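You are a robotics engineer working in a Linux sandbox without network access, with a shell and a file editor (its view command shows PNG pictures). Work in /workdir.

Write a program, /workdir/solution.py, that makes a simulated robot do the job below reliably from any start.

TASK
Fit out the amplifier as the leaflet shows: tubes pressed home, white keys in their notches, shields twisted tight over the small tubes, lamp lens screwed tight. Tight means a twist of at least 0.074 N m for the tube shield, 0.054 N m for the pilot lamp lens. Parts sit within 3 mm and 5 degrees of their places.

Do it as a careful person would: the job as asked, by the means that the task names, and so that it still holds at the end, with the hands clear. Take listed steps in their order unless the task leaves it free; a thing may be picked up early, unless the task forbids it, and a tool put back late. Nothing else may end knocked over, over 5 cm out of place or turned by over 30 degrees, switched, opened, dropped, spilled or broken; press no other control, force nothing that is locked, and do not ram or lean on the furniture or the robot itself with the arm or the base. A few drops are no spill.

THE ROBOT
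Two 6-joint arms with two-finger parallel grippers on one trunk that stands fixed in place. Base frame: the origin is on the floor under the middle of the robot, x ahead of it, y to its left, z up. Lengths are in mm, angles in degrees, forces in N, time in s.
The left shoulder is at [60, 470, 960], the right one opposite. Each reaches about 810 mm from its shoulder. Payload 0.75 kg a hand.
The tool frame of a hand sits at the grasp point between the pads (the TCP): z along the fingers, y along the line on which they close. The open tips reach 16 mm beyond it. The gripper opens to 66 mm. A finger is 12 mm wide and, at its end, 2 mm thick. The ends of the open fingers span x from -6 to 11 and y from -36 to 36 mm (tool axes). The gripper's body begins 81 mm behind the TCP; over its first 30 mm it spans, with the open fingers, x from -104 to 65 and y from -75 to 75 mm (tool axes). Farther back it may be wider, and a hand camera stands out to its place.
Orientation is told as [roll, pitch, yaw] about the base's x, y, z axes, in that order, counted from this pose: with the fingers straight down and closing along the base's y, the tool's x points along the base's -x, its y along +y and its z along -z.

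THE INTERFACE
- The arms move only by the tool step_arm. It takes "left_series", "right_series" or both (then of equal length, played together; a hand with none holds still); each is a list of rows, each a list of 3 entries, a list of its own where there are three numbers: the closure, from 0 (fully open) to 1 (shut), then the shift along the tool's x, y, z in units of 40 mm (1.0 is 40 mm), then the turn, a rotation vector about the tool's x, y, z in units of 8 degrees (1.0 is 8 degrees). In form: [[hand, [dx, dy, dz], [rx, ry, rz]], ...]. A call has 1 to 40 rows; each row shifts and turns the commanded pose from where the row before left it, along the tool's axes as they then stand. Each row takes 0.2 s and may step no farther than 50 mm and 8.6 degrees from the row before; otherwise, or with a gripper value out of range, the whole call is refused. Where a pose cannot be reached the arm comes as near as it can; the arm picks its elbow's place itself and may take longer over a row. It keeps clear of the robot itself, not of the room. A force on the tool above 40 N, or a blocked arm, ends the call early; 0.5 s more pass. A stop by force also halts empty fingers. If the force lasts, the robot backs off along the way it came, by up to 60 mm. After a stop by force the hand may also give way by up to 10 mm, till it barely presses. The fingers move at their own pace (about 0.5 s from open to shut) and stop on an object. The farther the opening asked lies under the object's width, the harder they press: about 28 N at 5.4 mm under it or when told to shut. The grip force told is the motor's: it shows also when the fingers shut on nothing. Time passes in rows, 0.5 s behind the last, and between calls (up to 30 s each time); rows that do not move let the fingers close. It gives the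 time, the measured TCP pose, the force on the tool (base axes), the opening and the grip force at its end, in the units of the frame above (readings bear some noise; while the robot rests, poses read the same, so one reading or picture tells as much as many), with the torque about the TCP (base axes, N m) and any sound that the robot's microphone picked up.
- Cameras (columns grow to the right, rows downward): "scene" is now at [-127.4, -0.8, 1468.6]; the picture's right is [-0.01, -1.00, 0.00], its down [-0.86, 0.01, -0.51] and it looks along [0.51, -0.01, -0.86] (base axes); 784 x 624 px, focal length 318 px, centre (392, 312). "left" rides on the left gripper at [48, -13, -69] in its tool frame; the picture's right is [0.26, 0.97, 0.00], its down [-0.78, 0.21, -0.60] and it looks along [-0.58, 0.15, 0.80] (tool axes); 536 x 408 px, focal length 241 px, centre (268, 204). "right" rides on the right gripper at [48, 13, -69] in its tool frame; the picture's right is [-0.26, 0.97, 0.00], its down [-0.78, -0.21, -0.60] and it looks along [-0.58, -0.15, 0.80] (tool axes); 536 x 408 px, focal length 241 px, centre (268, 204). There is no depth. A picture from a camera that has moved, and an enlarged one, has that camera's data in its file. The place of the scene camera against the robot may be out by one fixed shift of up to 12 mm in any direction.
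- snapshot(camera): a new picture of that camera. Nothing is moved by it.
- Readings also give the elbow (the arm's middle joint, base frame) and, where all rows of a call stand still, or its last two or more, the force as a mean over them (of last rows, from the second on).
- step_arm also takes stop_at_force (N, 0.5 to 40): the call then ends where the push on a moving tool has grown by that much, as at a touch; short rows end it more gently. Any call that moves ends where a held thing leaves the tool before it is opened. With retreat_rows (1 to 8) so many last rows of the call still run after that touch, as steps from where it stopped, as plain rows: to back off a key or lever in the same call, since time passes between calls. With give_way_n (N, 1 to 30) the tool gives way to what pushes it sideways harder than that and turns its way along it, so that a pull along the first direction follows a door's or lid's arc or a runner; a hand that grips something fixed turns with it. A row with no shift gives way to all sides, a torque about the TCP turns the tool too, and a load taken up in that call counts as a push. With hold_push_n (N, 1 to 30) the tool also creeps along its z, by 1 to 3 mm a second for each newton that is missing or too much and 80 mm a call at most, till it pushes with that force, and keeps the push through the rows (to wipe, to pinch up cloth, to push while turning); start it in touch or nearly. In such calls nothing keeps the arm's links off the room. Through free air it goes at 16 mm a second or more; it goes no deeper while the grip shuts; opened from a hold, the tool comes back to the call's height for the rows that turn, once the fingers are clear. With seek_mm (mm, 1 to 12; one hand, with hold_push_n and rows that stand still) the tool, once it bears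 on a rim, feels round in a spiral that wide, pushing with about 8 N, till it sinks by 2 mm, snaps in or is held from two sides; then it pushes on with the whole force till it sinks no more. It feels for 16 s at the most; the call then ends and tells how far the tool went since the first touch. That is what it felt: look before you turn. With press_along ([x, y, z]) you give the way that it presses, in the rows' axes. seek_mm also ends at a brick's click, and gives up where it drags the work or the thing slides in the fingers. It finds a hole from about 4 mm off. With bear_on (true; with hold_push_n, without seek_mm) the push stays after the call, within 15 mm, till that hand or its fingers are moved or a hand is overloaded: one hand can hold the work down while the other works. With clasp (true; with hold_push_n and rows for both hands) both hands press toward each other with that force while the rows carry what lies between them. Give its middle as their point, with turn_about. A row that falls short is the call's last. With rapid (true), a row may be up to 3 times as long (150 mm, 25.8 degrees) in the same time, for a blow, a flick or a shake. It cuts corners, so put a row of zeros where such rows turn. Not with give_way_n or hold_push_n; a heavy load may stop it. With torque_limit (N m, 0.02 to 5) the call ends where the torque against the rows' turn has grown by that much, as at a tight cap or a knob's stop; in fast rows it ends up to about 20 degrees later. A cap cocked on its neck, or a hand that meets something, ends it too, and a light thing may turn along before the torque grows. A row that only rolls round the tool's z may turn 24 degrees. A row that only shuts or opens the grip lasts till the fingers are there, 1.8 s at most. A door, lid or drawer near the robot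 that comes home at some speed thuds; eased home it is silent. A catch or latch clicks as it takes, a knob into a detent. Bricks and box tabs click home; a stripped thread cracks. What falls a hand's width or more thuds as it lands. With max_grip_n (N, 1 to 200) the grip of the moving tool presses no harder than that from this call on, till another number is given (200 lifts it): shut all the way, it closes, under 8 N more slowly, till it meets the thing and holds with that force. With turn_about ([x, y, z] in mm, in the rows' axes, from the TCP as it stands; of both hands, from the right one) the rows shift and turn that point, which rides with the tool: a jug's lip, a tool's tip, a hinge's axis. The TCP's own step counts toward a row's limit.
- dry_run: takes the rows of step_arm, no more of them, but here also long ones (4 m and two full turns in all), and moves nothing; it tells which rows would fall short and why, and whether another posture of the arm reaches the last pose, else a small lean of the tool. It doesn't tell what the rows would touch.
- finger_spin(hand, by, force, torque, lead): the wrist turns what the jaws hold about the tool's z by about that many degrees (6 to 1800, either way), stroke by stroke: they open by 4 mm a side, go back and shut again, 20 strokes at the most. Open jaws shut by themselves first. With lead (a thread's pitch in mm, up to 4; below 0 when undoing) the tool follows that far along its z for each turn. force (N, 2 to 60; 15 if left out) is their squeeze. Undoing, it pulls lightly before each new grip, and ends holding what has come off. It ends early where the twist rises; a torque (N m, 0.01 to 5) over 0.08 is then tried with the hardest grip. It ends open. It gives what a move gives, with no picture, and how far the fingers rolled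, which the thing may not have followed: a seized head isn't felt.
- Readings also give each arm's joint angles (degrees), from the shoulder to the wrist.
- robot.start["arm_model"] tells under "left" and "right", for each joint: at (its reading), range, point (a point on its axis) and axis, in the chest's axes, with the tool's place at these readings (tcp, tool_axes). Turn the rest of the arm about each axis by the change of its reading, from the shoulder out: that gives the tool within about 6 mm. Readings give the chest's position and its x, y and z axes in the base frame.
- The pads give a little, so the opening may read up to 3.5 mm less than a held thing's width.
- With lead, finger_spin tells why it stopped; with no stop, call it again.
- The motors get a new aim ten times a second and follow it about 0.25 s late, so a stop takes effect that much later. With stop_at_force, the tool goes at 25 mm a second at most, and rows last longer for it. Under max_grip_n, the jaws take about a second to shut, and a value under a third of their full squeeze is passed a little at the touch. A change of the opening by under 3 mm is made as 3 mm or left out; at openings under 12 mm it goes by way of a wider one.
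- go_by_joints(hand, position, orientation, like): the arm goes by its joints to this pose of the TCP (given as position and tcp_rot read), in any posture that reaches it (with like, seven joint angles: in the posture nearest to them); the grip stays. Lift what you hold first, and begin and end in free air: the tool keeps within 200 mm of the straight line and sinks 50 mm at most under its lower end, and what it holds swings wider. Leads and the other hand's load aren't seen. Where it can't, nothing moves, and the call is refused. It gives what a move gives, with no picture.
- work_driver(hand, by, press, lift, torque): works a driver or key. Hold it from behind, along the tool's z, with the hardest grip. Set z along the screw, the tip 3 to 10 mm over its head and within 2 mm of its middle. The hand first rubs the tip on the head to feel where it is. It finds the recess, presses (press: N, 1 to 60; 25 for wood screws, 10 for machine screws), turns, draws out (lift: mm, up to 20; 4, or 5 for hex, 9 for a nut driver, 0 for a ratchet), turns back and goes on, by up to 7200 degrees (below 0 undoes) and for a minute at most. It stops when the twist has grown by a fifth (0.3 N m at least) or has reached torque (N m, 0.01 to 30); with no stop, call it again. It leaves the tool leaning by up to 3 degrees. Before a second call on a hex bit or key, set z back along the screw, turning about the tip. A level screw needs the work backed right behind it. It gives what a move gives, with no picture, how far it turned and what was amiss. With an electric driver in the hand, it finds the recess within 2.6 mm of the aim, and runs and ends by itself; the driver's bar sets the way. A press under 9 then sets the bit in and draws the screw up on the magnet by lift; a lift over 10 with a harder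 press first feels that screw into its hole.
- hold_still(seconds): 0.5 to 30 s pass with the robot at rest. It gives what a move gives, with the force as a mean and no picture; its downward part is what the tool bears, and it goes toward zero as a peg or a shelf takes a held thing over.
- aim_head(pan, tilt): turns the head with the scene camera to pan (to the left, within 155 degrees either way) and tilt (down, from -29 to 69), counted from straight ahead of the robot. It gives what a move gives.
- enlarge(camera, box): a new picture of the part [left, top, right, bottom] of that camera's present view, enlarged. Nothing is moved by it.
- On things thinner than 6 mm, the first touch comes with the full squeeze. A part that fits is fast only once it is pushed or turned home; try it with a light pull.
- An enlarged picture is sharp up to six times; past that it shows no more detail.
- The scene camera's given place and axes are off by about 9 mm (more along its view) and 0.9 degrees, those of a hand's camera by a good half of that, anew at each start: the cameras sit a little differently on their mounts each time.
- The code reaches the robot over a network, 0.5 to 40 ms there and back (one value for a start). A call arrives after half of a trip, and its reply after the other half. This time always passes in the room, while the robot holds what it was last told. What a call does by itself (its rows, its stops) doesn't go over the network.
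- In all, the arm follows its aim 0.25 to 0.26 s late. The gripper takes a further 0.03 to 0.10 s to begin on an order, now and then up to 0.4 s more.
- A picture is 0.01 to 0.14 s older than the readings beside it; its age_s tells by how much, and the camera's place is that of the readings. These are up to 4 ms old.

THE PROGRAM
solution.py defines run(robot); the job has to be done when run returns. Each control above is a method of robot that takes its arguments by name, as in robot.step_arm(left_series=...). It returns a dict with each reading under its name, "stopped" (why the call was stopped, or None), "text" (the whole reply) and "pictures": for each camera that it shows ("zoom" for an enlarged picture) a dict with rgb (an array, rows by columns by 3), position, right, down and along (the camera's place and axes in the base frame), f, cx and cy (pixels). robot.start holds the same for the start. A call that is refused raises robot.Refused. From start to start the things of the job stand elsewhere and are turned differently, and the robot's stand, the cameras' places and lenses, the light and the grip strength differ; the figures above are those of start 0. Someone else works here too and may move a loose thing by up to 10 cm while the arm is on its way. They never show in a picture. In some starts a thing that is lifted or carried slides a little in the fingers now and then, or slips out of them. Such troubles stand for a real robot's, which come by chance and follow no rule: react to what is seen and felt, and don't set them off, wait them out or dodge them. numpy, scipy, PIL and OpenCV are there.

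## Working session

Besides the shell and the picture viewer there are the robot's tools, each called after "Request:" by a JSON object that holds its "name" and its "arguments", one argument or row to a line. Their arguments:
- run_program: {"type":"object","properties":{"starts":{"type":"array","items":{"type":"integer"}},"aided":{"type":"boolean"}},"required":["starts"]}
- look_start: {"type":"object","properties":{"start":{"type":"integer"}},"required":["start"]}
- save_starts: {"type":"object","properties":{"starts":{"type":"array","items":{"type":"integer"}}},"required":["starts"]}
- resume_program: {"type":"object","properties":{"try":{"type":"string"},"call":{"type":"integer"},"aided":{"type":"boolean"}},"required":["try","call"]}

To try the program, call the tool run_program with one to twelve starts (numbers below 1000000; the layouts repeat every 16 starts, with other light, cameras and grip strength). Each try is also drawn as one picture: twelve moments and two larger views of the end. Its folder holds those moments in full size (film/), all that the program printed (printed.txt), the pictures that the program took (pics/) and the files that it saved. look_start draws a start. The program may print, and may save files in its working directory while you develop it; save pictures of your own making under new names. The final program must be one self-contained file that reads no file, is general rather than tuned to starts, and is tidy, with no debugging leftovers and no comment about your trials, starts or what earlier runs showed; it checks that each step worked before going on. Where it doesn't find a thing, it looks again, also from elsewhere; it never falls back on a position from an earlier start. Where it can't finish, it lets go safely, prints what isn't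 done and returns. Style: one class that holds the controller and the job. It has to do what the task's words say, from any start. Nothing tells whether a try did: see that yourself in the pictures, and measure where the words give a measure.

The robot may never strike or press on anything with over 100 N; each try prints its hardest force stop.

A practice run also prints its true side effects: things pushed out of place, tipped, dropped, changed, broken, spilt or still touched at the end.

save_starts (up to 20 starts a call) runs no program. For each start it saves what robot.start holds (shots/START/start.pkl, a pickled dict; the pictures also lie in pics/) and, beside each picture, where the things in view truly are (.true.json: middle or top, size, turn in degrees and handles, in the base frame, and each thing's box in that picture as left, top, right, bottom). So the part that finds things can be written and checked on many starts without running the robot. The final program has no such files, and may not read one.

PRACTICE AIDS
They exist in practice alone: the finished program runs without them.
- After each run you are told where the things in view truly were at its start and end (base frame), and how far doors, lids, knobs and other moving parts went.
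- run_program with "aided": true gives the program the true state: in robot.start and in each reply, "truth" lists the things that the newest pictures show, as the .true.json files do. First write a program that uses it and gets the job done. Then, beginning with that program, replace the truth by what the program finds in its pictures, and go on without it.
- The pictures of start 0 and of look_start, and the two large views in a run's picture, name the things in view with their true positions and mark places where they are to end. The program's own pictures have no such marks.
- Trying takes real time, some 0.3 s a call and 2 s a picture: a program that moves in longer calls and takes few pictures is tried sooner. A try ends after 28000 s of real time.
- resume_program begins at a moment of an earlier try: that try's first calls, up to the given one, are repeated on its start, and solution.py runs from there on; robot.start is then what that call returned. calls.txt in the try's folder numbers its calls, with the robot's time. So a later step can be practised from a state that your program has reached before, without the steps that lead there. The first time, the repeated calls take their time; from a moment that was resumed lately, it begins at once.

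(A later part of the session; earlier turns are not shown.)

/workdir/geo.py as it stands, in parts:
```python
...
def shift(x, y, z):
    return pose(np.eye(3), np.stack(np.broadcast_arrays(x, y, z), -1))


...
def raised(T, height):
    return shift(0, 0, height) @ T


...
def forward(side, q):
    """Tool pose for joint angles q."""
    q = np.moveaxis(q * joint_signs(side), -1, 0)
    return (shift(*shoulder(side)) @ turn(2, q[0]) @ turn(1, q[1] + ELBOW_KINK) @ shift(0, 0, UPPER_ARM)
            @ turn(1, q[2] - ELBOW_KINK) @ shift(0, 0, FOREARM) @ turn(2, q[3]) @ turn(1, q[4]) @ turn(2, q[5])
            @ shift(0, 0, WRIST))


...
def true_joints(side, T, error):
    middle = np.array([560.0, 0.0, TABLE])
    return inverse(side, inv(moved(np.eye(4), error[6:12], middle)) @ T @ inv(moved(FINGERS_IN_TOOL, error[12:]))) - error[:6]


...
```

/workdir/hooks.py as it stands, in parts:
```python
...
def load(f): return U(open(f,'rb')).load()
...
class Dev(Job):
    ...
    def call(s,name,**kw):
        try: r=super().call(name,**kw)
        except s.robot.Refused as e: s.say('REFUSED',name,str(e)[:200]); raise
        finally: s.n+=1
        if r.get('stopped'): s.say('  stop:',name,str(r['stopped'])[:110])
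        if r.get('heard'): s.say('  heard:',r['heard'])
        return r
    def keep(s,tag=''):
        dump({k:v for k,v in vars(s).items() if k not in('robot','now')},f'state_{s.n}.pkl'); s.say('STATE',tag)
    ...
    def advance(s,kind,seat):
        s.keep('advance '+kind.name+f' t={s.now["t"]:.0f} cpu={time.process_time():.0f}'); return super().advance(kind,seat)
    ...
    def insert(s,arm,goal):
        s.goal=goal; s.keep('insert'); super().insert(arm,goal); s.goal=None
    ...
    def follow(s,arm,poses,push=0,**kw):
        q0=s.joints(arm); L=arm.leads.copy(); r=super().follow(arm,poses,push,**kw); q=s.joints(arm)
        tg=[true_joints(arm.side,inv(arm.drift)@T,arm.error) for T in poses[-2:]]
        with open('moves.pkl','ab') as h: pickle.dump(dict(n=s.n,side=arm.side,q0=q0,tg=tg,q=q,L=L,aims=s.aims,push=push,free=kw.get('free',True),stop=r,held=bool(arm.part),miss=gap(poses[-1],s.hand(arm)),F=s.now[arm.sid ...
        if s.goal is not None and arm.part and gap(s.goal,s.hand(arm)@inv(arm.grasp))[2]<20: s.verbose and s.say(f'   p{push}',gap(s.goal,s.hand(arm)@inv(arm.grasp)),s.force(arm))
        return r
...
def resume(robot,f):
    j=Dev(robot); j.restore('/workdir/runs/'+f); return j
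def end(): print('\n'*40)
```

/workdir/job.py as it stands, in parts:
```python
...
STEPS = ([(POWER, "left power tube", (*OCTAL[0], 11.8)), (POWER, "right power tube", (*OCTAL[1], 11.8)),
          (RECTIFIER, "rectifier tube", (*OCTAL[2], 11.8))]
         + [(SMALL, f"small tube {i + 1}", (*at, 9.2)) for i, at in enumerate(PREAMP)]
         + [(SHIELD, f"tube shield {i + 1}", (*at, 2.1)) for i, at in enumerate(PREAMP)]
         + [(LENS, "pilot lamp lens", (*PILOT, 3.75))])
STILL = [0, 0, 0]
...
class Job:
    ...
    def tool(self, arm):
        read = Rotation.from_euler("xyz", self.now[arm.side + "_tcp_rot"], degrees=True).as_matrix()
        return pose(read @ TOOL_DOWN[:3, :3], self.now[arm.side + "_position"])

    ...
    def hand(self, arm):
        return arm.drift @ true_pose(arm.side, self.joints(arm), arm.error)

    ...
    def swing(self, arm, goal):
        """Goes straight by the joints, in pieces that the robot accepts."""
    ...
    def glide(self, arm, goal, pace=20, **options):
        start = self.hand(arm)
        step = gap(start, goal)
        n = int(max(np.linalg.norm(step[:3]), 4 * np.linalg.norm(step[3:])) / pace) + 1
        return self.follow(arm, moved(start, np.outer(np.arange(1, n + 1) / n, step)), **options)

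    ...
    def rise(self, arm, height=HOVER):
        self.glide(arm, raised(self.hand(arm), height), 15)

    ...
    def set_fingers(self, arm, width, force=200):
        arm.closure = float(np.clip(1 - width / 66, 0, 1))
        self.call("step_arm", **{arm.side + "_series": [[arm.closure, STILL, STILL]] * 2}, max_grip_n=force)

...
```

Request:
{"name": "resume_program", "arguments": {
  "try": "026_start25",
  "call": 511,
  "aided": true
}}

```text
start 25: the program ran to its end; ended at 680 s after 55 calls; force stops 0; side effects: none; picture: runs/027_start25/film.png
truly, at the start (base frame, mm): amplifier chassis middle [520.0, -15.0, 801.0], turned -90.0 degrees; power tube middle [524.0, 380.0, 793.0], turned -48.0 degrees; power tube middle [527.0, 313.0, 793.0], turned -143.0 degrees; rectifier tube middle [530.0, 241.0, 787.0], turned -63.0 degrees; small glass tube middle [390.0, 288.0, 750.0], turned -23.0 degrees; small glass tube middle [468.0, 309.0, 779.0], turned -88.0 degrees; small glass tube middle [418.0, 412.0, 750.0], turned 79.0 degrees; tube shield middle [591.0, -253.0, 753.0], turned -15.0 degrees; tube shield middle [478.0, -283.0, 763.0], turned 79.0 degrees; tube shield middle [443.0, -355.0, 762.0], turned -57.0 degrees; pilot lamp lens middle [487.0, -374.0, 758.0], turned 33.0 degrees; tube holder middle [500.0, 310.0, 749.0], turned -88.0 degrees; shield board middle [505.0, -305.0, 744.0], turned -90.0 degrees
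truly, at the end (base frame, mm): amplifier chassis middle [520.0, -15.0, 801.0], turned -90.0 degrees; power tube middle [556.0, -15.0, 841.0], turned -91.0 degrees; power tube middle [556.0, 43.0, 841.0], turned -90.0 degrees; rectifier tube middle [556.0, -73.0, 835.0], turned -90.0 degrees; small glass tube middle [480.0, 30.0, 824.0], turned -15.0 degrees; small glass tube middle [480.0, 100.0, 824.0], turned -88.0 degrees; small glass tube middle [480.0, -40.0, 824.0], turned -159.0 degrees; tube shield middle [591.0, -253.0, 753.0], turned -15.0 degrees; tube shield middle [478.0, -283.0, 763.0], turned 79.0 degrees; tube shield middle [480.0, 100.0, 827.0], turned 135.0 degrees; pilot lamp lens middle [487.0, -374.0, 758.0], turned 33.0 degrees; tube holder middle [500.0, 310.0, 749.0], turned -88.0 degrees; red patch lead middle [642.0, 330.0, 748.0]; amplifier leaflet middle [771.0, -5.0, 873.0], turned -84.0 degrees; grey cable mat middle [680.0, 355.0, 742.0], turned -90.0 degrees; blue patch lead middle [719.0, 330.0, 748.0]
released 30.2 | true-est [-1.   0.   6.9] tilt 1/0
3 [ 2.6  2.  -0.1] | true-est [-0.   0.   0.9] tilt 0/0
-3 [ 0.9 -1.6 -1.1] | true-est [-0.   0.   0.9] tilt 0/0
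3.5 [ 1.6  2.  -0.1] | true-est [-0.   0.   0.9] tilt 0/0
-3.5 [ 1.  -2.1 -0.3] | true-est [-0.   0.   0.9] tilt 0/0
0 [ 2.1 -0.2 -0.4] | true-est [-0.   0.   0.9] tilt 0/0
| true-est [-0.   0.   0.9] tilt 0/0
[527] STATE placed
left 25 10.000000000000012 [-1.2  0.  48.9]
[542] STATE at stroke
before (-135.0, [480.0, 100.0, 828.0], 0)
F[-2.4  1.9 -0.5] M[-0.04, 0.0, 0.01] w25.8 g15.9
[545]   stop: step_arm stopped in row 21 (left hand): the torque grew by the amount asked; the commanded pose is now the measured one
turned [  0.7   1.4  -0.8  -0.2   0.4 -92.8] F[ 3.6 -3.9  6.5] M[0.09, 0.15, -0.1] w25.8 g16.5 (134.0, [480.0, 100.0, 827.0], 0)
before (134.0, [480.0, 100.0, 827.0], 0)
F[-3.4  4.7  2.8] M[0.08, -0.03, -0.02] w25.8 g15.0
[551]   stop: step_arm stopped in row 8 (left hand): the torque grew by the amount asked; the commanded pose is now the measured one
turned [  9.7  -0.   12.6  -1.   -2.5 -35.3] F[-1.2  1.3 -0.1] M[-0.04, -0.11, -0.06] w24.1 g14.6 (135.0, [480.0, 100.0, 827.0], 0)
before (134.0, [480.0, 100.0, 827.0], 0)
F[ 1.3 -1.7  0. ] M[0.28, 0.0, -0.03] w25.8 g16.2
[557]   stop: step_arm stopped in row 2 (left hand): the torque grew by the amount asked; the commanded pose is now the measured one
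turned [-0.5 -0.1  8.1 -0.4 -0.3 -1.5] F[-4.2  3.9 -0.5] M[-0.09, -0.17, -0.15] w25.8 g16.1 (136.0, [480.0, 100.0, 827.0], 0)
before (136.0, [480.0, 100.0, 827.0], 0)
F[-7.   6.   0.4] M[0.18, -0.03, -0.09] w25.8 g15.6
[563]   stop: step_arm stopped in row 3 (left hand): the torque grew by the amount asked; the commanded pose is now the measured one
turned [ 0.6  0.4  9.5 -0.4 -0.1 -2.7] F[-4.4  4.3  0. ] M[-0.13, -0.15, -0.17] w25.9 g16.0 (135.0, [480.0, 100.0, 827.0], 0)
```

```bash
cd /workdir; cat > solution.py <<'E'
import sys; sys.path.insert(0,'/workdir')
from hooks import *
def run(robot):
    j=resume(robot,'027_start25/state_542.pkl'); A=j.arms[0]; stroke=load('/workdir/runs/027_start25/stroke.pkl')
    j.set_fingers(A,0,16); aim0=A.aim
    print(robot.dry_run(left_series=[[1,STILL,STILL]])['text'][:400]); print(robot.dry_run(left_series=[[1,[0,0,-50],STILL]])['text'][:600]); print('aim',A.aim[:3,3],'tool',j.tool(A)[:3,3])
    j.follow(A,stroke[1:],free=False,torque_limit=0.1); print(j.now['stopped']); print('aim',A.aim[:3,3],'row aim',forward('left',j.aims[19])[:3,3])
    print(robot.dry_run(left_series=[[1,[0,0,-50],STILL]])['text'][:600])
    H=j.hand(A); j.set_fingers(A,36); print('opened',gap(H,j.hand(A))); j.call('hold_still',seconds=1); print('later',gap(H,j.hand(A)))
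    j.glide(A,raised(H,3)); print('glide',gap(raised(H,3),j.hand(A)))
    j.swing(A,true_joints('left',H,A.error)); print('swing',gap(H,j.hand(A))); j.glide(A,raised(H,3)); print('glide',gap(raised(H,3),j.hand(A)))
    j.rise(A)
    j.hints=[]; j.loose=[p for p in j.loose if p.T[1,3]<0]; j.search=lambda k:None
    j.insert=lambda arm,goal: (setattr(j,'goal',goal),j.keep('lens in hand'))
    j.advance(LENS,j.amplifier.T@shift(*STEPS[-1][2]))
    end()
E
sed -i 's/dump({k:v for k,v in vars(s).items() if k not in(.robot.,.now.)}/dump({k:v for k,v in vars(s).items() if k not in("robot","now") and not callable(v)}/' hooks.py
```

```text
(no output)
```

Request:
{"name": "resume_program", "arguments": {
  "try": "027_start25",
  "call": 542,
  "aided": true
}}

```text
start 25: the program crashed; ended at 650 s after 3 calls; force stops 0; side effects: amp shield2 is still touched; picture: runs/028_start25/film.png
truly, at the start (base frame, mm): amplifier chassis middle [520.0, -15.0, 801.0], turned -90.0 degrees; power tube middle [524.0, 380.0, 793.0], turned -48.0 degrees; power tube middle [527.0, 313.0, 793.0], turned -143.0 degrees; rectifier tube middle [530.0, 241.0, 787.0], turned -63.0 degrees; small glass tube middle [390.0, 288.0, 750.0], turned -23.0 degrees; small glass tube middle [468.0, 309.0, 779.0], turned -88.0 degrees; small glass tube middle [418.0, 412.0, 750.0], turned 79.0 degrees; tube shield middle [591.0, -253.0, 753.0], turned -15.0 degrees; tube shield middle [478.0, -283.0, 763.0], turned 79.0 degrees; tube shield middle [443.0, -355.0, 762.0], turned -57.0 degrees; pilot lamp lens middle [487.0, -374.0, 758.0], turned 33.0 degrees; tube holder middle [500.0, 310.0, 749.0], turned -88.0 degrees; shield board middle [505.0, -305.0,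 744.0], turned -90.0 degrees
truly, at the end (base frame, mm): amplifier chassis middle [520.0, -15.0, 801.0], turned -90.0 degrees; power tube middle [556.0, -15.0, 841.0], turned -91.0 degrees; power tube middle [556.0, 43.0, 841.0], turned -90.0 degrees; rectifier tube middle [556.0, -73.0, 835.0], turned -90.0 degrees; small glass tube middle [480.0, 30.0, 824.0], turned -15.0 degrees; small glass tube middle [480.0, -40.0, 824.0], turned -159.0 degrees; tube shield middle [591.0, -253.0, 753.0], turned -15.0 degrees; tube shield middle [478.0, -283.0, 763.0], turned 79.0 degrees; tube shield middle [480.0, 100.0, 828.0], turned -135.0 degrees; pilot lamp lens middle [487.0, -374.0, 758.0], turned 33.0 degrees; tube holder middle [500.0, 310.0, 749.0], turned -88.0 degrees; red patch lead middle [642.0, 330.0, 748.0]; amplifier leaflet middle [771.0, -5.0, 873.0], turned -84.0 degrees; grey cable mat middle [680.0, 355.0, 742.0], turned -90.0 degrees; blue patch lead middle [719.0, 330.0, 748.0]; red plug middle [621.0, 436.0, 751.0], turned 0.0 degrees
every row is in reach
Traceback (most recent call last):
  File "solution.py", line 6, in run
    print(robot.dry_run(left_series=[[1,STILL,STILL]])['text'][:400]); print(robot.dry_run(left_series=[[1,[0,0,-50],STILL]])['text'][:600]); print('aim',A.aim[:3,3],'tool',j.tool(A)[:3,3])
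                                                                             ~~~~~~~~~~~~~^^^^^^^^^^^^^^^^^^^^^^^^^^^^^^^^^^^
Refused: -50 is not a number from -37.5 to 37.5
```

```bash
cd /workdir && ls && wc -l geo.py parts.py plan.py job.py hooks.py solution.py && cat geo.py
```

```text
__pycache__
ba.py
ba2.py
ctl.py
dev.py
ds.py
exp.py
gba.py
geo.py
gt.py
hooks.py
job.py
kin.py
m.py
mont.py
mot.py
old
parts.py
pics
plan.py
rect.py
runs
selfcal.py
shots
show2.py
showlog.py
solution.py
start0
sv.py
t1.py
t1b.py
t2.py
t3.py
t4.py
t5.py
t6.py
t7.py
tmp
tplan.py
tsv.py
tsv2.py
vis.py
  349 geo.py
  303 parts.py
  225 plan.py
  465 job.py
  105 hooks.py
   16 solution.py
 1463 total
from types import SimpleNamespace

import cv2
import numpy as np
from scipy.optimize import least_squares
from scipy.spatial import ConvexHull
from scipy.spatial.transform import Rotation

rng = np.random.default_rng(0)
UP = np.array([0.0, 0.0, 1.0])
TABLE = 740.0


class Bag(SimpleNamespace):
    """A record that equals only itself."""
    __eq__, __ne__, __hash__ = object.__eq__, object.__ne__, object.__hash__


# ---------------------------------------------------------------- poses (mm, degrees)


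def unit(v):
    return v / np.maximum(np.linalg.norm(v, axis=-1, keepdims=True), 1e-9)


def pose(R, p):
    T = np.zeros(np.broadcast_shapes(np.shape(R)[:-2], np.shape(p)[:-1]) + (4, 4))
    T[..., :3, :3], T[..., :3, 3], T[..., 3, 3] = R, p, 1
    return T


def shift(x, y, z):
    return pose(np.eye(3), np.stack(np.broadcast_arrays(x, y, z), -1))


def turn(axis, angle):
    """Pose turned about the x, y or z axis (0, 1, 2)."""
    a, i, j = np.radians(angle), (axis + 1) % 3, (axis + 2) % 3
    T = np.tile(np.eye(4), np.shape(a) + (1, 1))
    T[..., i, i] = T[..., j, j] = np.cos(a)
    T[..., j, i], T[..., i, j] = np.sin(a), -np.sin(a)
    return T


def inv(T):
    return np.linalg.inv(T)


def apply(T, points):
    return np.asarray(points, float) @ T[..., :3, :3].swapaxes(-1, -2) + (T[:3, 3] if T.ndim == 2 else T[..., None, :3, 3])


def moved(T, step, pivot=None):
    """T shifted by step[:3] and turned by the rotation vector step[3:] about the pivot, in base axes."""
    step = np.asarray(step, float)
    pivot = T[:3, 3] if pivot is None else pivot
    R = Rotation.from_rotvec(step[..., 3:], degrees=True).as_matrix()
    return pose(R @ T[:3, :3], R @ (T[:3, 3] - pivot) + pivot + step[..., :3])


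def gap(A, B):
    """The step that moves A to B."""
    R = Rotation.from_matrix(B[..., :3, :3] @ A[..., :3, :3].swapaxes(-1, -2))
    return np.concatenate([B[..., :3, 3] - A[..., :3, 3], R.as_rotvec(degrees=True)], -1)


def raised(T, height):
    return shift(0, 0, height) @ T


def angle_between(a, b):
    return np.degrees(np.arccos(np.clip(np.sum(a * b, -1), -1, 1)))


def heading(v):
    return np.degrees(np.arctan2(v[..., 1], v[..., 0]))


def wrapped(angle):
    return (angle + 180) % 360 - 180


def pointing(place, azimuth, tilt, roll=0):
    """Hand pose whose fingers lean by tilt from straight down toward the azimuth."""
    return pose(np.eye(3), place) @ turn(2, azimuth) @ turn(1, 180 - tilt) @ turn(2, roll)


# ---------------------------------------------------------------- arm kinematics

SIDES = {"left": 1, "right": -1}
UPPER_ARM, ELBOW_KINK, FOREARM, WRIST = np.hypot(300, 60), np.degrees(np.arctan2(60, 300)), 300.0, 199.7
JOINT_LOW, JOINT_HIGH = np.array([-170, -100, 27, -170, -101, -170]), np.array([170, 66, 172, 170, 122, 170])
FINGERS_IN_TOOL = shift(3.5, 0, -0.4)
TOOL_DOWN = turn(1, 180)


def shoulder(side):
    return np.array([60.0, 470.0 * SIDES[side], 960.0])


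def joint_signs(side):
    return np.array([-1, 1, 1, -1, 1, -1]) if side == "left" else np.ones(6)


def forward(side, q):
    """Tool pose for joint angles q."""
    q = np.moveaxis(q * joint_signs(side), -1, 0)
    return (shift(*shoulder(side)) @ turn(2, q[0]) @ turn(1, q[1] + ELBOW_KINK) @ shift(0, 0, UPPER_ARM)
            @ turn(1, q[2] - ELBOW_KINK) @ shift(0, 0, FOREARM) @ turn(2, q[3]) @ turn(1, q[4]) @ turn(2, q[5])
            @ shift(0, 0, WRIST))


def inverse(side, T):
    """Joint angles for the tool pose T, with the elbow up and the wrist bent forward."""
    w = T[..., :3, 3] - WRIST * T[..., :3, 2] - shoulder(side)
    cosine = np.clip((np.sum(w * w, -1) - UPPER_ARM ** 2 - FOREARM ** 2) / (2 * UPPER_ARM * FOREARM), -1, 1)
    bend = np.arccos(cosine)
    lean = np.degrees(np.arctan2(np.hypot(w[..., 0], w[..., 1]), w[..., 2])
                      - np.arctan2(FOREARM * np.sin(bend), UPPER_ARM + FOREARM * cosine))
    M = inv(turn(2, heading(w)) @ turn(1, lean + np.degrees(bend))) @ T
    roll, pitch = heading(M[..., :3, 2]), angle_between(M[..., :3, 2], UP)
    spin = np.degrees(np.arctan2(M[..., 2, 1], -M[..., 2, 0]))
    return np.stack([heading(w), lean - ELBOW_KINK, np.degrees(bend) + ELBOW_KINK, roll, pitch, spin], -1) * joint_signs(side)


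def within_limits(q):
    return ((q > JOINT_LOW) & (q < JOINT_HIGH)).all(-1)


def true_pose(side, q, error):
    """Pose of the fingers, given the arm's errors: 6 joint offsets, 6 of its stand, 6 of its hand."""
    middle = np.array([560.0, 0.0, TABLE])
    return (moved(np.eye(4), error[6:12], middle) @ forward(side, q + error[:6])
            @ moved(FINGERS_IN_TOOL, error[12:]))


def true_joints(side, T, error):
    middle = np.array([560.0, 0.0, TABLE])
    return inverse(side, inv(moved(np.eye(4), error[6:12], middle)) @ T @ inv(moved(FINGERS_IN_TOOL, error[12:]))) - error[:6]


ERROR_SIZES = np.array([0.7, 0.7, 0.7, 1.8, 1.8, 1.8, 12, 12, 3, 0.3, 0.3, 0.7, 0.4, 0.4, 0.5, 0.25, 0.25, 0.3])
STIFFNESS = np.array([300, 250, 400, 60, 110, 30])  # N m per radian


def play(side, q):
    """How far the aim must lead each joint to hold it against its weight, and to overcome its friction."""
    T = forward(side, q)
    reach = np.mean([np.hypot(*(T[:2, 3] - k * T[:2, 2] - shoulder(side)[:2])) for k in (0, WRIST)])
    return np.array([0, -0.00275 * reach, -0.45, 0, 0, 0]), np.array([0.18, 0.55 + 0.0012 * reach, 0.47, 0.17, 0.3, 0.2])


def jacobian(side, q):
    """Shift (mm) and turn (degrees) of the tool per degree of each joint."""
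    return gap(forward(side, q), forward(side, q + 0.01 * np.eye(6))).T / 0.01


# ---------------------------------------------------------------- convex solids, as rows of bounding planes


def hull(points):
    return np.unique(ConvexHull(points).equations.round(5), axis=0)


def grid(*axes):
    return np.stack(np.meshgrid(*axes, indexing="ij"), -1).reshape(-1, len(axes)).astype(float)


def ring(radius, z, at=(0, 0), n=12):
    a = np.arange(n) * 2 * np.pi / n
    return np.stack([at[0] + radius * np.cos(a), at[1] + radius * np.sin(a), np.full(n, z)], 1)


def block(x, y, z):
    return hull(grid(x, y, z))


def drum(radius, z0, z1, at=(0, 0)):
    return np.r_[ring(radius, z0, at), ring(radius, z1, at)]


def placed(T, solids):
    return [solid @ inv(T) for solid in solids]


def hidden(points, eye, solids, slack=0.4):
    """Which points lie behind a solid, seen from the eye."""
    out = np.zeros(len(points), bool)
    for solid in solids:
        rate = (points - eye) @ solid[:, :3].T
        cut = -(solid[:, :3] @ eye + solid[:, 3] + slack) / np.where(rate == 0, 1e-9, rate)
        out |= np.where(rate < 0, cut, 0).max(1).clip(0) < np.where(rate >= 0, cut, 1).min(1).clip(None, 1)
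    return out


# ---------------------------------------------------------------- fitting models to pictures

GREEN, LIGHT, WOOD, RED, AMBER, PALE, DARK, SOOT = range(8)
BLURS = (6, 3, 1.2, 0)


def camera_pose(position, right, down, along, **_):
    U, _, V = np.linalg.svd(np.stack([right, down, along], 1))
    return pose(U @ V, position)


def make_view(picture, eye, blocked=()):
    """A picture prepared for fitting: edge directions at several blurs, and maps of colour tones in -1..1."""
    rgb = cv2.GaussianBlur(np.asarray(picture["rgb"], np.float32), (0, 0), 0.8)
    gx, gy = cv2.Sobel(rgb, -1, 1, 0, scale=1 / 8), cv2.Sobel(rgb, -1, 0, 1, scale=1 / 8)
    xx, yy, xy, grey = (gx * gx).mean(2), (gy * gy).mean(2), (gx * gy).mean(2), rgb.mean(2)
    edge = np.dstack([xx - yy, 2 * xy]) / (cv2.dilate(xx + yy, np.ones((3, 3))) + (1.5 + 0.012 * grey) ** 2)[..., None]
    edges = [cv2.GaussianBlur(edge, (0, 0), b) * float(np.hypot(b / 1.2, 1)) ** 0.75 if b else edge for b in BLURS]
    (r, g, b), light = np.log(rgb + 6).transpose(2, 0, 1), np.log(grey + 6)
    level = light - np.percentile(light[::4, ::4], 85)
    wood, dark = (r - b - 0.26) / 0.12, -(level + 0.55) / 0.3
    tones = np.clip([(g - r - 0.05) / 0.1, (light - cv2.blur(light, (121, 121))) / 0.4, wood,
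                     np.minimum(r - g - 0.55, 0.4 - g + b) / 0.1, np.minimum(r - g - 0.4, g - b - 0.45) / 0.1,
                     np.minimum(-dark + 0.3, -wood), dark, np.minimum(dark + 0.5, -wood)], -1, 1)
    tones[[RED, AMBER]] = tones[[RED, AMBER]].clip(0)
    return Bag(eye=eye, f=picture["f"], centre=np.array([picture["cx"], picture["cy"]]) - 0.5, rgb=picture["rgb"],
               size=np.array(grey.shape[::-1]), edges=edges, tones=tones, blocked=list(blocked))


def pixels(view, points):
    C = (points - view.eye[:3, 3]) @ view.eye[:3, :3]
    return (C[..., :2] * (view.f / np.maximum(C[..., 2:], 1)) + view.centre).astype(np.float32)


def in_view(view, points, solids=()):
    uv = pixels(view, points)
    return ((uv > 2) & (uv < view.size - 3)).all(1) & ~hidden(points, view.eye[:3, 3], [*solids, *view.blocked])


def lookup(image, uv):
    return cv2.remap(image, np.ascontiguousarray(uv), None, cv2.INTER_LINEAR)


def segment(a, b, n):
    """Edge marks: rows of a point and the edge's direction there."""
    a, b = np.array(a, float), np.array(b, float)
    return np.c_[a + np.outer((np.arange(n) + 0.5) / n, b - a), np.tile(unit(b - a), (n, 1))]


def circle(radius, z, at=(0, 0), n=24):
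    return np.c_[ring(radius, z, at, n), np.cross(UP, ring(1, 0, n=n))]


def flanks(eye, radius, z0, z1, at=(0, 0), n=6):
    """The two outlines of an upright cylinder."""
    d = eye[:2] - at
    angles = np.arctan2(d[1], d[0]) + np.array([1, -1]) * np.arccos(min(1, radius / np.hypot(*d)))
    feet = at + radius * np.c_[np.cos(angles), np.sin(angles)]
    return np.vstack([segment((*p, z0), (*p, z1), n) for p in feet])


def spots(points, tone, weight):
    """Tone marks: rows of a point, the tone expected there and its weight (below 0: not that tone)."""
    return np.c_[points, np.tile([tone, weight], (len(points), 1))]


def visible_marks(view, model, T):
    solids = placed(T, model.opaque)
    return [m[in_view(view, apply(T, m[:, :3]), solids)] for m in model.marks(apply(inv(T), view.eye[:3, 3]))]


def evidence(view, marks, poses, level):
    """How well the marks agree with the picture at each of the (similar) poses."""
    edges, tones = marks
    total = np.zeros(len(poses))
    if len(edges):
        uv = pixels(view, apply(poses, edges[:, :3]))
        d = unit(pixels(view, apply(poses[0], edges[:, :3] + 0.5 * edges[:, 3:])) - uv[0])
        found = lookup(view.edges[level], uv)
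        total += found[..., 0] @ (d[:, 1] ** 2 - d[:, 0] ** 2) - found[..., 1] @ (2 * d[:, 0] * d[:, 1])
    for tone in np.unique(tones[:, 3]):
        chosen = tones[tones[:, 3] == tone]
        total += lookup(view.tones[int(tone)], pixels(view, apply(poses, chosen[:, :3]))) @ chosen[:, 4]
    return total


def fit(views, model, T, spread, pivot=None, levels=(0, 1, 1, 2, 2, 3, 3, 3), samples=120, rounds=4):
    """The model's pose near T that suits the views best; the columns of spread are the likely steps from T."""
    mean, root, best = np.zeros(spread.shape[1]), np.eye(spread.shape[1]), T
    weights = np.log(samples // 6 + 0.5) - np.log(np.arange(samples // 6) + 1)
    weights /= weights.sum()
    for level in levels:
        marks = [visible_marks(view, model, best) for view in views]
        for _ in range(rounds):
            Z = mean + np.r_[[0 * mean], rng.normal(size=(samples, len(mean)))] @ root.T
            poses = moved(T, Z @ spread.T, pivot)
            score = sum(evidence(v, m, poses, level) for v, m in zip(views, marks)) - np.sum(Z * Z, 1) / 2
            steps = Z[np.argsort(-score)[:len(weights)]] - mean
            mean = mean + weights @ steps
            root = np.linalg.cholesky(0.75 * (steps.T * weights) @ steps + 0.25 * root @ root.T)
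        best = moved(T, spread @ mean, pivot)
    marks = [visible_marks(view, model, best) for view in views]
    total = sum(evidence(v, m, best[None], -1)[0] for v, m in zip(views, marks))
    count = sum(len(edges) + np.abs(tones[:, 4]).sum() for edges, tones in marks)
    return Bag(T=best, score=total - mean @ mean / 2, match=total / max(count, 1), count=count)


# ---------------------------------------------------------------- the hand and the amplifier


def finger_solids(width):
    stations = (17, (-6, 6), (-0.5, 3)), (-50, (-37, 30), (3, 28)), (-80, (-30, 25), (5, 28))
    return [hull(np.vstack([grid(x, s * (width / 2 + np.array(y)), [z]) for z, x, y in stations])) for s in (1, -1)]


def finger_model(width):
    lines = (((-5.05, 0, 16), (5.05, 0, 16), 14), ((-5.05, 0, 16), (-18.2, 3.45, -24), 30),
             ((5.05, 1.67, 16), (13.1, 19.2, -24), 30), ((5.05, 0, 16), (12.6, 4.45, -24), 12))
    edges = np.vstack([segment(*((np.array([a, b]) + [0, width / 2, 0]) * [1, s, 1]), n) for a, b, n in lines for s in (1, -1)])
    return Bag(marks=lambda eye: (edges, np.zeros((0, 5))), opaque=[])


# The amplifier's frame: origin in the middle of its top, x toward its back, y to the left.
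DECK = 55.0
PREAMP, OCTAL, PILOT = [(-46, 115), (-46, 45), (-46, -25)], [(32, 58), (32, 0), (32, -58)], (-46, -110)


def amplifier_model():
    pieces = [grid((-80, 80), (-160, 160), (-DECK, 0)), drum(4.2, 0, 12.2, PILOT)]
    for s in (1, -1):
        pieces += [grid((21, 51), (95 * s, 155 * s), (0, 68)), grid((2, 70), (99 * s, 151 * s), (0, 63))]
    pieces += [drum(11.5, 0, 9.2, p) for p in PREAMP] + [drum(19.5, 0, 12, p) for p in OCTAL]
    knobs, leaflet = grid((-94, -80), (-150, 150), (-DECK, -8)), grid((105, 220), (-260, 260), (-DECK, 225))
    rims = [drum(20, 0, 17, p) for p in OCTAL] + [drum(11, 0, 4, PILOT)]
    edges = [segment((x, -159, 0), (x, 159, 0), 30) for x in (-79.6, 78.7)]
    edges += [segment((-79, y, 0), (79, y, 0), 16) for y in (-159.3, 159.3)]
    edges += [circle(10.85, 3.75, PILOT), circle(3.6, 12.2, PILOT, 10)]
    for p in PREAMP:
        edges += [circle(16, 2.1, p, 32), circle(11.55, 9.2, p), circle(6.55, 9.2, p, 20)]
    for p in OCTAL:
        arrow = (10.25, p[1], 0), (1.7, p[1] + 4.2, 0), (1.7, p[1] - 4.2, 0)
        edges += [circle(19.5, 0, p), circle(19.5, 16.8, p, 32), circle(16.4, 16.8, p), circle(10.3, 11.8, p, 20)]
        edges += [segment(arrow[i - 1], arrow[i], 5) for i in range(3)]
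    across, along = np.arange(-72, 80, 12), np.arange(-150, 151, 12)
    top = grid(across, along, [0])
    top = top[np.min([np.hypot(*(top[:, :2] - p).T) for p in PREAMP + OCTAL + [PILOT]], 0) > 22]
    tones = np.vstack([spots(top, GREEN, 0.2), spots(np.r_[grid((-88, 88), along, [0]), grid(across, (-168, 168), [0])], GREEN, -0.2),
                       spots(ring(7, 4, PILOT), GREEN, -0.3)] + [spots(ring(9, 9.2, p), LIGHT, 0.5) for p in PREAMP]
                      + [spots(ring(r, 16.8, p), GREEN, -0.3) for p in OCTAL for r in (8, 16)])
    return Bag(name="amplifier", marks=lambda eye: (np.vstack(edges + [flanks(eye, 19.5, 0, 16.8, p, 3) for p in OCTAL]), tones),
               opaque=[hull(p) for p in pieces], solids=[hull(p) for p in pieces], pieces=pieces + rims + [knobs, leaflet])


AMPLIFIER = amplifier_model()
```

```bash
cd /workdir && cat parts.py
```

```text
from geo import *

# ---------------------------------------------------------------- the loose things
# A part's frame: z up along its axis from the face on which it is seated, the white key toward -x.


def lathe_edges(eye, profile, sharp=()):
    """Outline and sharp rims of a turned body whose profile lists (radius, z) from the bottom up."""
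    r, z = np.array(profile, float).T
    out_r, out_z = np.diff(z), -np.diff(r)
    away, toward = np.hypot(*eye[:2]), np.arctan2(eye[1], eye[0])
    lead = out_r * r[:-1] - out_z * (eye[2] - z[:-1])
    marks = [np.zeros((0, 6))]
    for k in range(len(r) - 1):
        if k:
            rim = circle(r[k], z[k], n=32)
            below, above = (out_r[j] * (rim[:, :2] @ eye[:2]) / r[k] > lead[j] for j in (k - 1, k))
            marks.append(rim[below | above if k in sharp else below != above])
        if abs(lead[k]) < abs(out_r[k]) * away:
            for a in toward + np.array([1, -1]) * np.arccos(lead[k] / (out_r[k] * away)):
                ends = [(r[j] * np.cos(a), r[j] * np.sin(a), z[j]) for j in (k, k + 1)]
                marks.append(segment(*ends, int(np.hypot(out_r[k], out_z[k]) / 2.5) + 1))
    return np.vstack(marks)


def lathe_points(profile):
    return np.vstack([ring(r * 1.02, z) for r, z in profile])


def disc(radius, z0, z1):
    return [(0, z0), (radius, z0), (radius, z1), (0, z1)]


def facing(eye, radius, heights, angles=(-40, 0, 40)):
    """Points on the side of an upright cylinder that faces the eye."""
    a = np.radians(heading(eye) + np.array(angles))
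    return np.vstack([np.c_[radius * np.cos(a), radius * np.sin(a), np.full(len(a), z)] for z in heights])


def surround(eye, radius, z0, z1):
    """Points that appear just outside an upright cylinder."""
    centre = UP * (z0 + z1) / 2
    sight = unit(eye - centre)
    across = unit(np.cross(UP, sight))
    half = (z1 - z0) / 2 * np.hypot(*sight[:2]) + radius * abs(sight[2])
    offsets = np.r_[grid((-radius - 4, radius + 4), np.linspace(-0.7, 0.7, 5) * half, [0]),
                    grid(np.array([-0.5, 0, 0.5]) * radius, (-half - 4, half + 4), [0])]
    return centre + offsets @ np.array([across, np.cross(sight, across), sight])


def dome(radius, z0, top):
    return [(0, z0)] + [(radius * np.cos(a), z0 + (top - z0) * np.sin(a)) for a in (0, 0.5, 1.0)] + [(0, top)]


def tube_kind(name, glass, mica, micas, top, pins, base_tone=None):
    foot = 0 if base_tone is None else 25.4
    cap = dome(glass, top - 0.72 * glass - 1, top)
    bodies = [disc(mica, z - 0.3, z + 0.3) for z in micas] + [cap]
    base = [(0, 0), (15.9, 0), (15.9, 24), (14.6, foot), (0, foot)]

    def marks(eye):
        edges = [lathe_edges(eye, body) for body in bodies] + [lathe_edges(eye, [(glass, foot), (glass, cap[0][1])])]
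        edges += [segment(p + UP * (pins[1] + 1), p + UP * (0 if foot else 5), 5) for p in facing(eye, pins[0] - 1, [0], (-60, -25, 0, 25, 60))]
        plate = facing(eye, mica / 2, np.linspace(micas[0] + 3, micas[1] - 2, 6), (-60, 0, 60))
        outside, weight = surround(eye, 15.9 if foot else glass, 0, top), 0.9 if base_tone == SOOT else 0.6
        tones = [spots(plate, SOOT, 0.3), spots(plate, DARK, 0.4), spots(outside, SOOT, -weight), spots(outside, DARK, -0.4),
                 spots(facing(eye, glass * 1.03, cap[0][1] + np.array([0.5, 2.5])), WOOD, -0.6)]
        if foot:
            edges.append(lathe_edges(eye, base, (1,)))
            shell = facing(eye, 16.3, (4, 9, 15, 21), (-50, -17, 17, 50))
            tones += [spots(shell, RED, 2.5)] if base_tone == RED else [spots(shell, DARK, 0.7), spots(shell, RED, -2)]
        return np.vstack(edges), np.vstack(tones)

    opaque = [hull(lathe_points(body)) for body in bodies + [base] * (foot > 0)]
    pieces = [lathe_points([(glass, foot)] + cap[1:]), lathe_points(disc(pins[0], pins[1], 0))] + [lathe_points(base)] * (foot > 0)
    return Bag(name=name, marks=marks, opaque=opaque, pieces=pieces, radius=glass, girth=15.9 if foot else glass,
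               low=pins[1], top=top, keyed=foot > 0)


def shield_kind():
    can = [(0, 0), (13.6, 0), (13.2, 3.4), (13.2, 58), (11.5, 60), (0, 60)]

    def marks(eye):
        holes = [circle(11.85, 0, n=28)] * int(eye[2] < 0) + [circle(4.9, 60, n=16)] * int(eye[2] > 60)
        skin = facing(eye, 13.7, np.linspace(5, 55, 7))
        return np.vstack([lathe_edges(eye, can, (1, 4))] + holes), np.vstack([spots(skin, PALE, 0.8), spots(surround(eye, 13.4, 0, 60), PALE, -1)])

    return Bag(name="shield", marks=marks, opaque=[hull(lathe_points(can)) + [0, 0, 0, 0.3]], pieces=[lathe_points(can)],
               radius=13.2, girth=13.4, low=0, top=60, keyed=False)


def lens_kind():
    collar, jewel = disc(9.3, 0, 11.9), [(0, 11.9), (7.85, 11.9), (7.25, 14.6), (4.6, 17.2), (0, 18)]

    def marks(eye):
        edges = [lathe_edges(eye, collar, (2,)), lathe_edges(eye, jewel, (1,))] + [circle(4.5, 0, n=16)] * int(eye[2] < 0)
        tones = [spots(np.r_[ring(7.6, 14.4), ring(4.7, 17.6, n=6)], AMBER, 2), spots(facing(eye, 9.6, (3, 8)), AMBER, -1)]
        return np.vstack(edges), np.vstack(tones)

    return Bag(name="lens", marks=marks, opaque=[hull(lathe_points(p)) for p in (collar, jewel)],
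               pieces=[lathe_points(collar[1:3] + jewel[2:])], radius=9.3, girth=9.3, low=0, top=18, keyed=False)


def box_edges(x, y, z, counts):
    corner = grid(x, y, z)
    return np.vstack([segment(corner[i], corner[i | k], counts[k // 2]) for i in range(8) for k in (1, 2, 4) if not i & k])


def key_model():
    box = (-19.75, -15.9), (-2.7, 2.7), (0.7, 22)
    white = np.r_[grid([-20], (-1.2, 1.2), np.linspace(3, 20, 6)), grid([-18], (-3, 3), np.linspace(3, 20, 6))]
    marks = box_edges(*box, (8, 3, 2)), np.vstack([spots(white, DARK, -0.6), spots(white, PALE, 0.6), spots(white, RED, -0.2)])
    return Bag(marks=lambda eye: marks, opaque=[block(*box), hull(drum(16.2, 0, 25))], corners=grid(*box))


def slab_kind(name, half_x, half_y, height, holes=(), wooden=1):
    box = (-half_x, half_x), (-half_y, half_y), (0, height)
    face = grid(np.linspace(-0.9, 0.9, 6) * half_x, np.linspace(-0.95, 0.95, 10) * half_y, [height + 0.5])
    edges = np.vstack([box_edges(*box, (3, half_y // 3, half_x // 3))] + [circle(r, height, at) for r, at in holes])
    around = box_edges((-half_x - 9, half_x + 9), (-half_y - 9, half_y + 9), (height, height + 1), (0, 5, 4))[:, :3]
    tones = np.vstack([spots(face, WOOD, 0.5 * wooden), spots(around, WOOD, 0.5)])
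    return Bag(name=name, marks=lambda eye: (edges, tones), opaque=[block(*box)], pieces=[grid(*box)], top=height, low=0)


POWER = tube_kind("power tube", 14.45, 12.5, (31.4, 61.9), 78, (9.8, -11), SOOT)
RECTIFIER = tube_kind("rectifier", 14.45, 12.5, (31.4, 49.9), 66, (9.8, -11), RED)
SMALL = tube_kind("small tube", 10.5, 9.0, (7.3, 34.7), 47, (5.6, -7))
SHIELD, LENS, KEY = shield_kind(), lens_kind(), key_model()
HOLES = [(10.3, (27.5, y)) for y in (70, 0, -70)] + [(6.6, (-32, y)) for y in (70, 0, -70)]
HOLDER, BOARD = slab_kind("holder", 60, 105, 19, HOLES), slab_kind("board", 60, 85, 9, wooden=-1)
for _kind in (POWER, RECTIFIER, SMALL, SHIELD, LENS, HOLDER, BOARD):
    _kind.solids = [hull(points) for points in _kind.pieces]


def middle(kind, T):
    return apply(T, [[0, 0, (kind.low + kind.top) / 2]])[..., 0, :]


def lying(kind, direction, lean=90):
    """Pose of a part about its middle, with its top leaning toward the direction."""
    return turn(2, direction) @ turn(1, lean) @ shift(0, 0, -(kind.low + kind.top) / 2)


def steps(T, place, lean, spin=0):
    """Likely steps of a thing from T: shifts (three sizes), leans of its axis and a turn about it."""
    spread = np.zeros((6, 6))
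    spread[:3, :3], spread[3:, 3:] = np.diag(np.broadcast_to(place, 3)), T[:3, :3] * [lean, lean, spin]
    return spread[:, np.abs(spread).sum(0) > 0]


def merit(view, model, T, level=-1):
    """Evidence for the model at T, less what marks gather by chance."""
    edges, tones = marks = visible_marks(view, model, T)
    return evidence(view, marks, T[None], level)[0] - 0.15 * (len(edges) + np.abs(tones[:, 4]).sum())


def scan(view, model, attitudes, places, level, keep, apart=12):
    """The best few poses of the model among all attitudes at all places."""
    found = []
    cells = np.floor(places[:, :2] / 160).astype(int)
    for cell in np.unique(cells, axis=0):
        near = places[(cells == cell).all(1)]
        for attitude in attitudes:
            T = shift(*near.mean(0)) @ attitude
            marks = [m[::2] for m in model.marks(apply(inv(T), view.eye[:3, 3]))]
            marks = [m[~hidden(m[:, :3], apply(inv(T), view.eye[:3, 3]), model.opaque)] for m in marks]
            poses = shift(*near.T) @ attitude
            score = evidence(view, marks, poses, level)
            for _ in range(3):
                i = np.argmax(score)
                found.append((score[i], poses[i], near[i]))
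                score[np.linalg.norm(near - near[i], axis=1) < apart] = -np.inf
    best = []
    for _, T, place in sorted(found, key=lambda f: -f[0]):
        if all(np.linalg.norm(place - p) > apart or angle_between(T[:3, 2], B[:3, 2]) > 50 for B, p in best):
            best.append((T, place))
            if len(best) == keep:
                break
    return [T for T, _ in best]


def mosaic(tiles):
    """Enlarged pictures of one camera view as one picture."""
    cx, cy = (max(t[key] for t in tiles) for key in ("cx", "cy"))
    size = [int(max(c - t[key] + t["rgb"].shape[axis] for t in tiles)) for c, key, axis in ((cx, "cx", 1), (cy, "cy", 0))]
    rgb = np.zeros((size[1], size[0], 3), np.uint8)
    for t in tiles:
        offset = np.array([[1, 0, cx - t["cx"]], [0, 1, cy - t["cy"]]])
        cv2.warpAffine(np.asarray(t["rgb"], np.uint8), offset, size, rgb, cv2.INTER_NEAREST, cv2.BORDER_TRANSPARENT)
    return dict(tiles[0], rgb=rgb, cx=cx, cy=cy)


def find_amplifier(view):
    """The amplifier's pose; corrects the camera's height and lean by it, as the amplifier stands level on the table."""
    places = grid(np.arange(400, 760, 8), np.arange(-260, 260, 8), [TABLE + DECK])
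    places = places[lookup(view.tones[GREEN], pixels(view, places[None] - [12, 0, 0]))[0] > 0]
    if not len(places):
        return None
    T = scan(view, AMPLIFIER, turn(2, np.arange(-30, 31, 3)), places, 0, 1)[0]
    found = fit([view], AMPLIFIER, T, steps(T, (8, 8, 12), 1.2, 2))
    T = found.T
    level = shift(*T[:2, 3], TABLE + DECK) @ turn(2, heading(T[:3, 0]))
    eye = level @ inv(T) @ view.eye
    back = shift(*(view.eye - eye)[:2, 3], 0)
    view.eye = back @ eye
    return back @ level if found.match > 0.3 else None


def find_slab(view, kind):
    places = grid(np.arange(300, 740, 6), np.arange(-600, 600, 6), [TABLE])
    places = places[in_view(view, places + UP * kind.top)]
    found = [fit([view], kind, T, steps(T, (4, 4, 0), 0, 3), rounds=2)
             for T in scan(view, kind, turn(2, np.arange(-36, 37, 4)), places, 0, 6, 25)]
    return max(found, key=lambda f: f.score)


def upright(T):
    return T[2, 2] > 0.8


def lowest(kind, T):
    return apply(T, np.vstack(kind.pieces))[:, 2].min()


def footing(slabs, kind, T, eye, floor):
    """Slides a part along the line of sight until it rests on the floor, on the board or in one of the holder's holes."""
    centre = middle(kind, T)

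    def resting(height):
        return shift(*((centre - eye) * (height - lowest(kind, T)) / (centre - eye)[2])) @ T

    for slab in slabs:
        sunk = slab.kind is HOLDER and upright(T)
        P = resting(TABLE + slab.kind.top + kind.low * sunk)
        at = apply(inv(slab.T), middle(kind, P))
        if floor == TABLE and (np.abs(at[:2]) < slab.kind.pieces[0][-1, :2]).all() and (sunk or slab.kind is BOARD):
            return P
    return resting(floor)


def guess_parts(view, kind, area, slabs, floor, keep):
    """Likely poses of a kind in one view; the area lists places (x, y) over a floor of that height."""
    eye, found = view.eye[:3, 3], []
    scale = view.f / np.linalg.norm(eye - [*area.mean(0), floor])
    tone = view.tones[AMBER if kind is LENS else PALE if kind is SHIELD else DARK]
    near, far, slack = (np.ones((2 * int(mm * scale) + 1,) * 2, np.uint8) for mm in (2 if kind is LENS else 4, 22, 7))
    cue = cv2.dilate(cv2.morphologyEx(cv2.blur(tone, near.shape), cv2.MORPH_TOPHAT, far), slack)
    around = np.arange(0, 360, 30 if kind is LENS else 10)
    standing = lying(kind, np.r_[0, around[::6]], np.r_[0, 0 * around[::6] + 25])
    for height, attitudes in ((kind.girth + 3, lying(kind, around)), ((kind.top - kind.low) / 2 + 6, standing)):
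        places = np.c_[area, np.full(len(area), floor + height)]
        places = places[in_view(view, places)]
        u, v = pixels(view, places).astype(int).T
        places = places[cue[v, u] > 0.3]
        if len(places):
            found += scan(view, kind, attitudes, places, int(scale < 2), keep)
    found = [fit([view], kind, T, steps(T, (2.5, 2.5, 0), 6), middle(kind, T), (1, 2, 2), 60, 3).T for T in found]
    return [Bag(kind=kind, T=footing(slabs, kind, T, eye, floor)) for T in found]


def promising_places(view, kinds, area, slabs, floor):
    """Middles of what may be parts of these kinds, the likeliest first."""
    guesses = [g for kind in set(kinds) for g in guess_parts(view, kind, area, slabs, floor, 4 + 3 * kinds.count(kind))]
    view, places = Bag(**{**vars(view), "blocked": list(view.blocked)}), []
    while guesses and len(places) < 2 * len(kinds) + 2:
        merits = [merit(view, g.kind, g.T) for g in guesses]
        if max(merits) < 10:
            break
        best = guesses.pop(int(np.argmax(merits)))
        places.append(middle(best.kind, best.T))
        outline = apply(best.T, np.vstack(best.kind.pieces))
        view.blocked.append(hull(np.r_[outline, (outline + view.eye[:3, 3]) / 2]))
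    return places


def end_for_end(kind, T):
    return T @ shift(0, 0, kind.low + kind.top) @ turn(0, 180)


def identify(views, kinds, place, slabs, floor):
    """The part that close views show near the place, with the merit and the match of its fit."""
    area = place[:2] + grid(*[np.arange(-27, 28, 3)] * 2)

    def refined(kind, T, samples):
        found = fit(views, kind, T, steps(T, (2, 2, 3), 4), middle(kind, T), (0, 1, 2, 3), samples, 3)
        return Bag(kind=kind, T=found.T, match=found.match, merit=sum(merit(view, kind, found.T) for view in views))

    guesses = [g for kind in set(kinds) for view in views[-2:] for g in guess_parts(view, kind, area, slabs, floor, 2)]
    guesses.sort(key=lambda g: -sum(merit(view, g.kind, g.T, 1) for view in views))
    fits = sorted((refined(g.kind, g.T, 60) for g in guesses[:8]), key=lambda f: -f.merit)
    if not fits:
        return None
    best = fits[0]
    trials = [best.T] + [end_for_end(best.kind, best.T) @ shift(0, 0, z) for z in (-4, 0, 4) if not upright(best.T)]
    return max((refined(best.kind, T, 120) for T in trials), key=lambda f: f.merit)


def find_key(views, T):
    """The tube's pose turned to where its white key is seen, and the evidence for that."""
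    turned = T @ turn(2, np.arange(0, 360, 4))
    T = max(turned, key=lambda P: sum(merit(view, KEY, P, 2) for view in views))
    T = fit(views, KEY, T, steps(T, 0.2, 0, 3), levels=(2, 3, 3), samples=48).T
    return T, sum(merit(view, KEY, T) for view in views)
```

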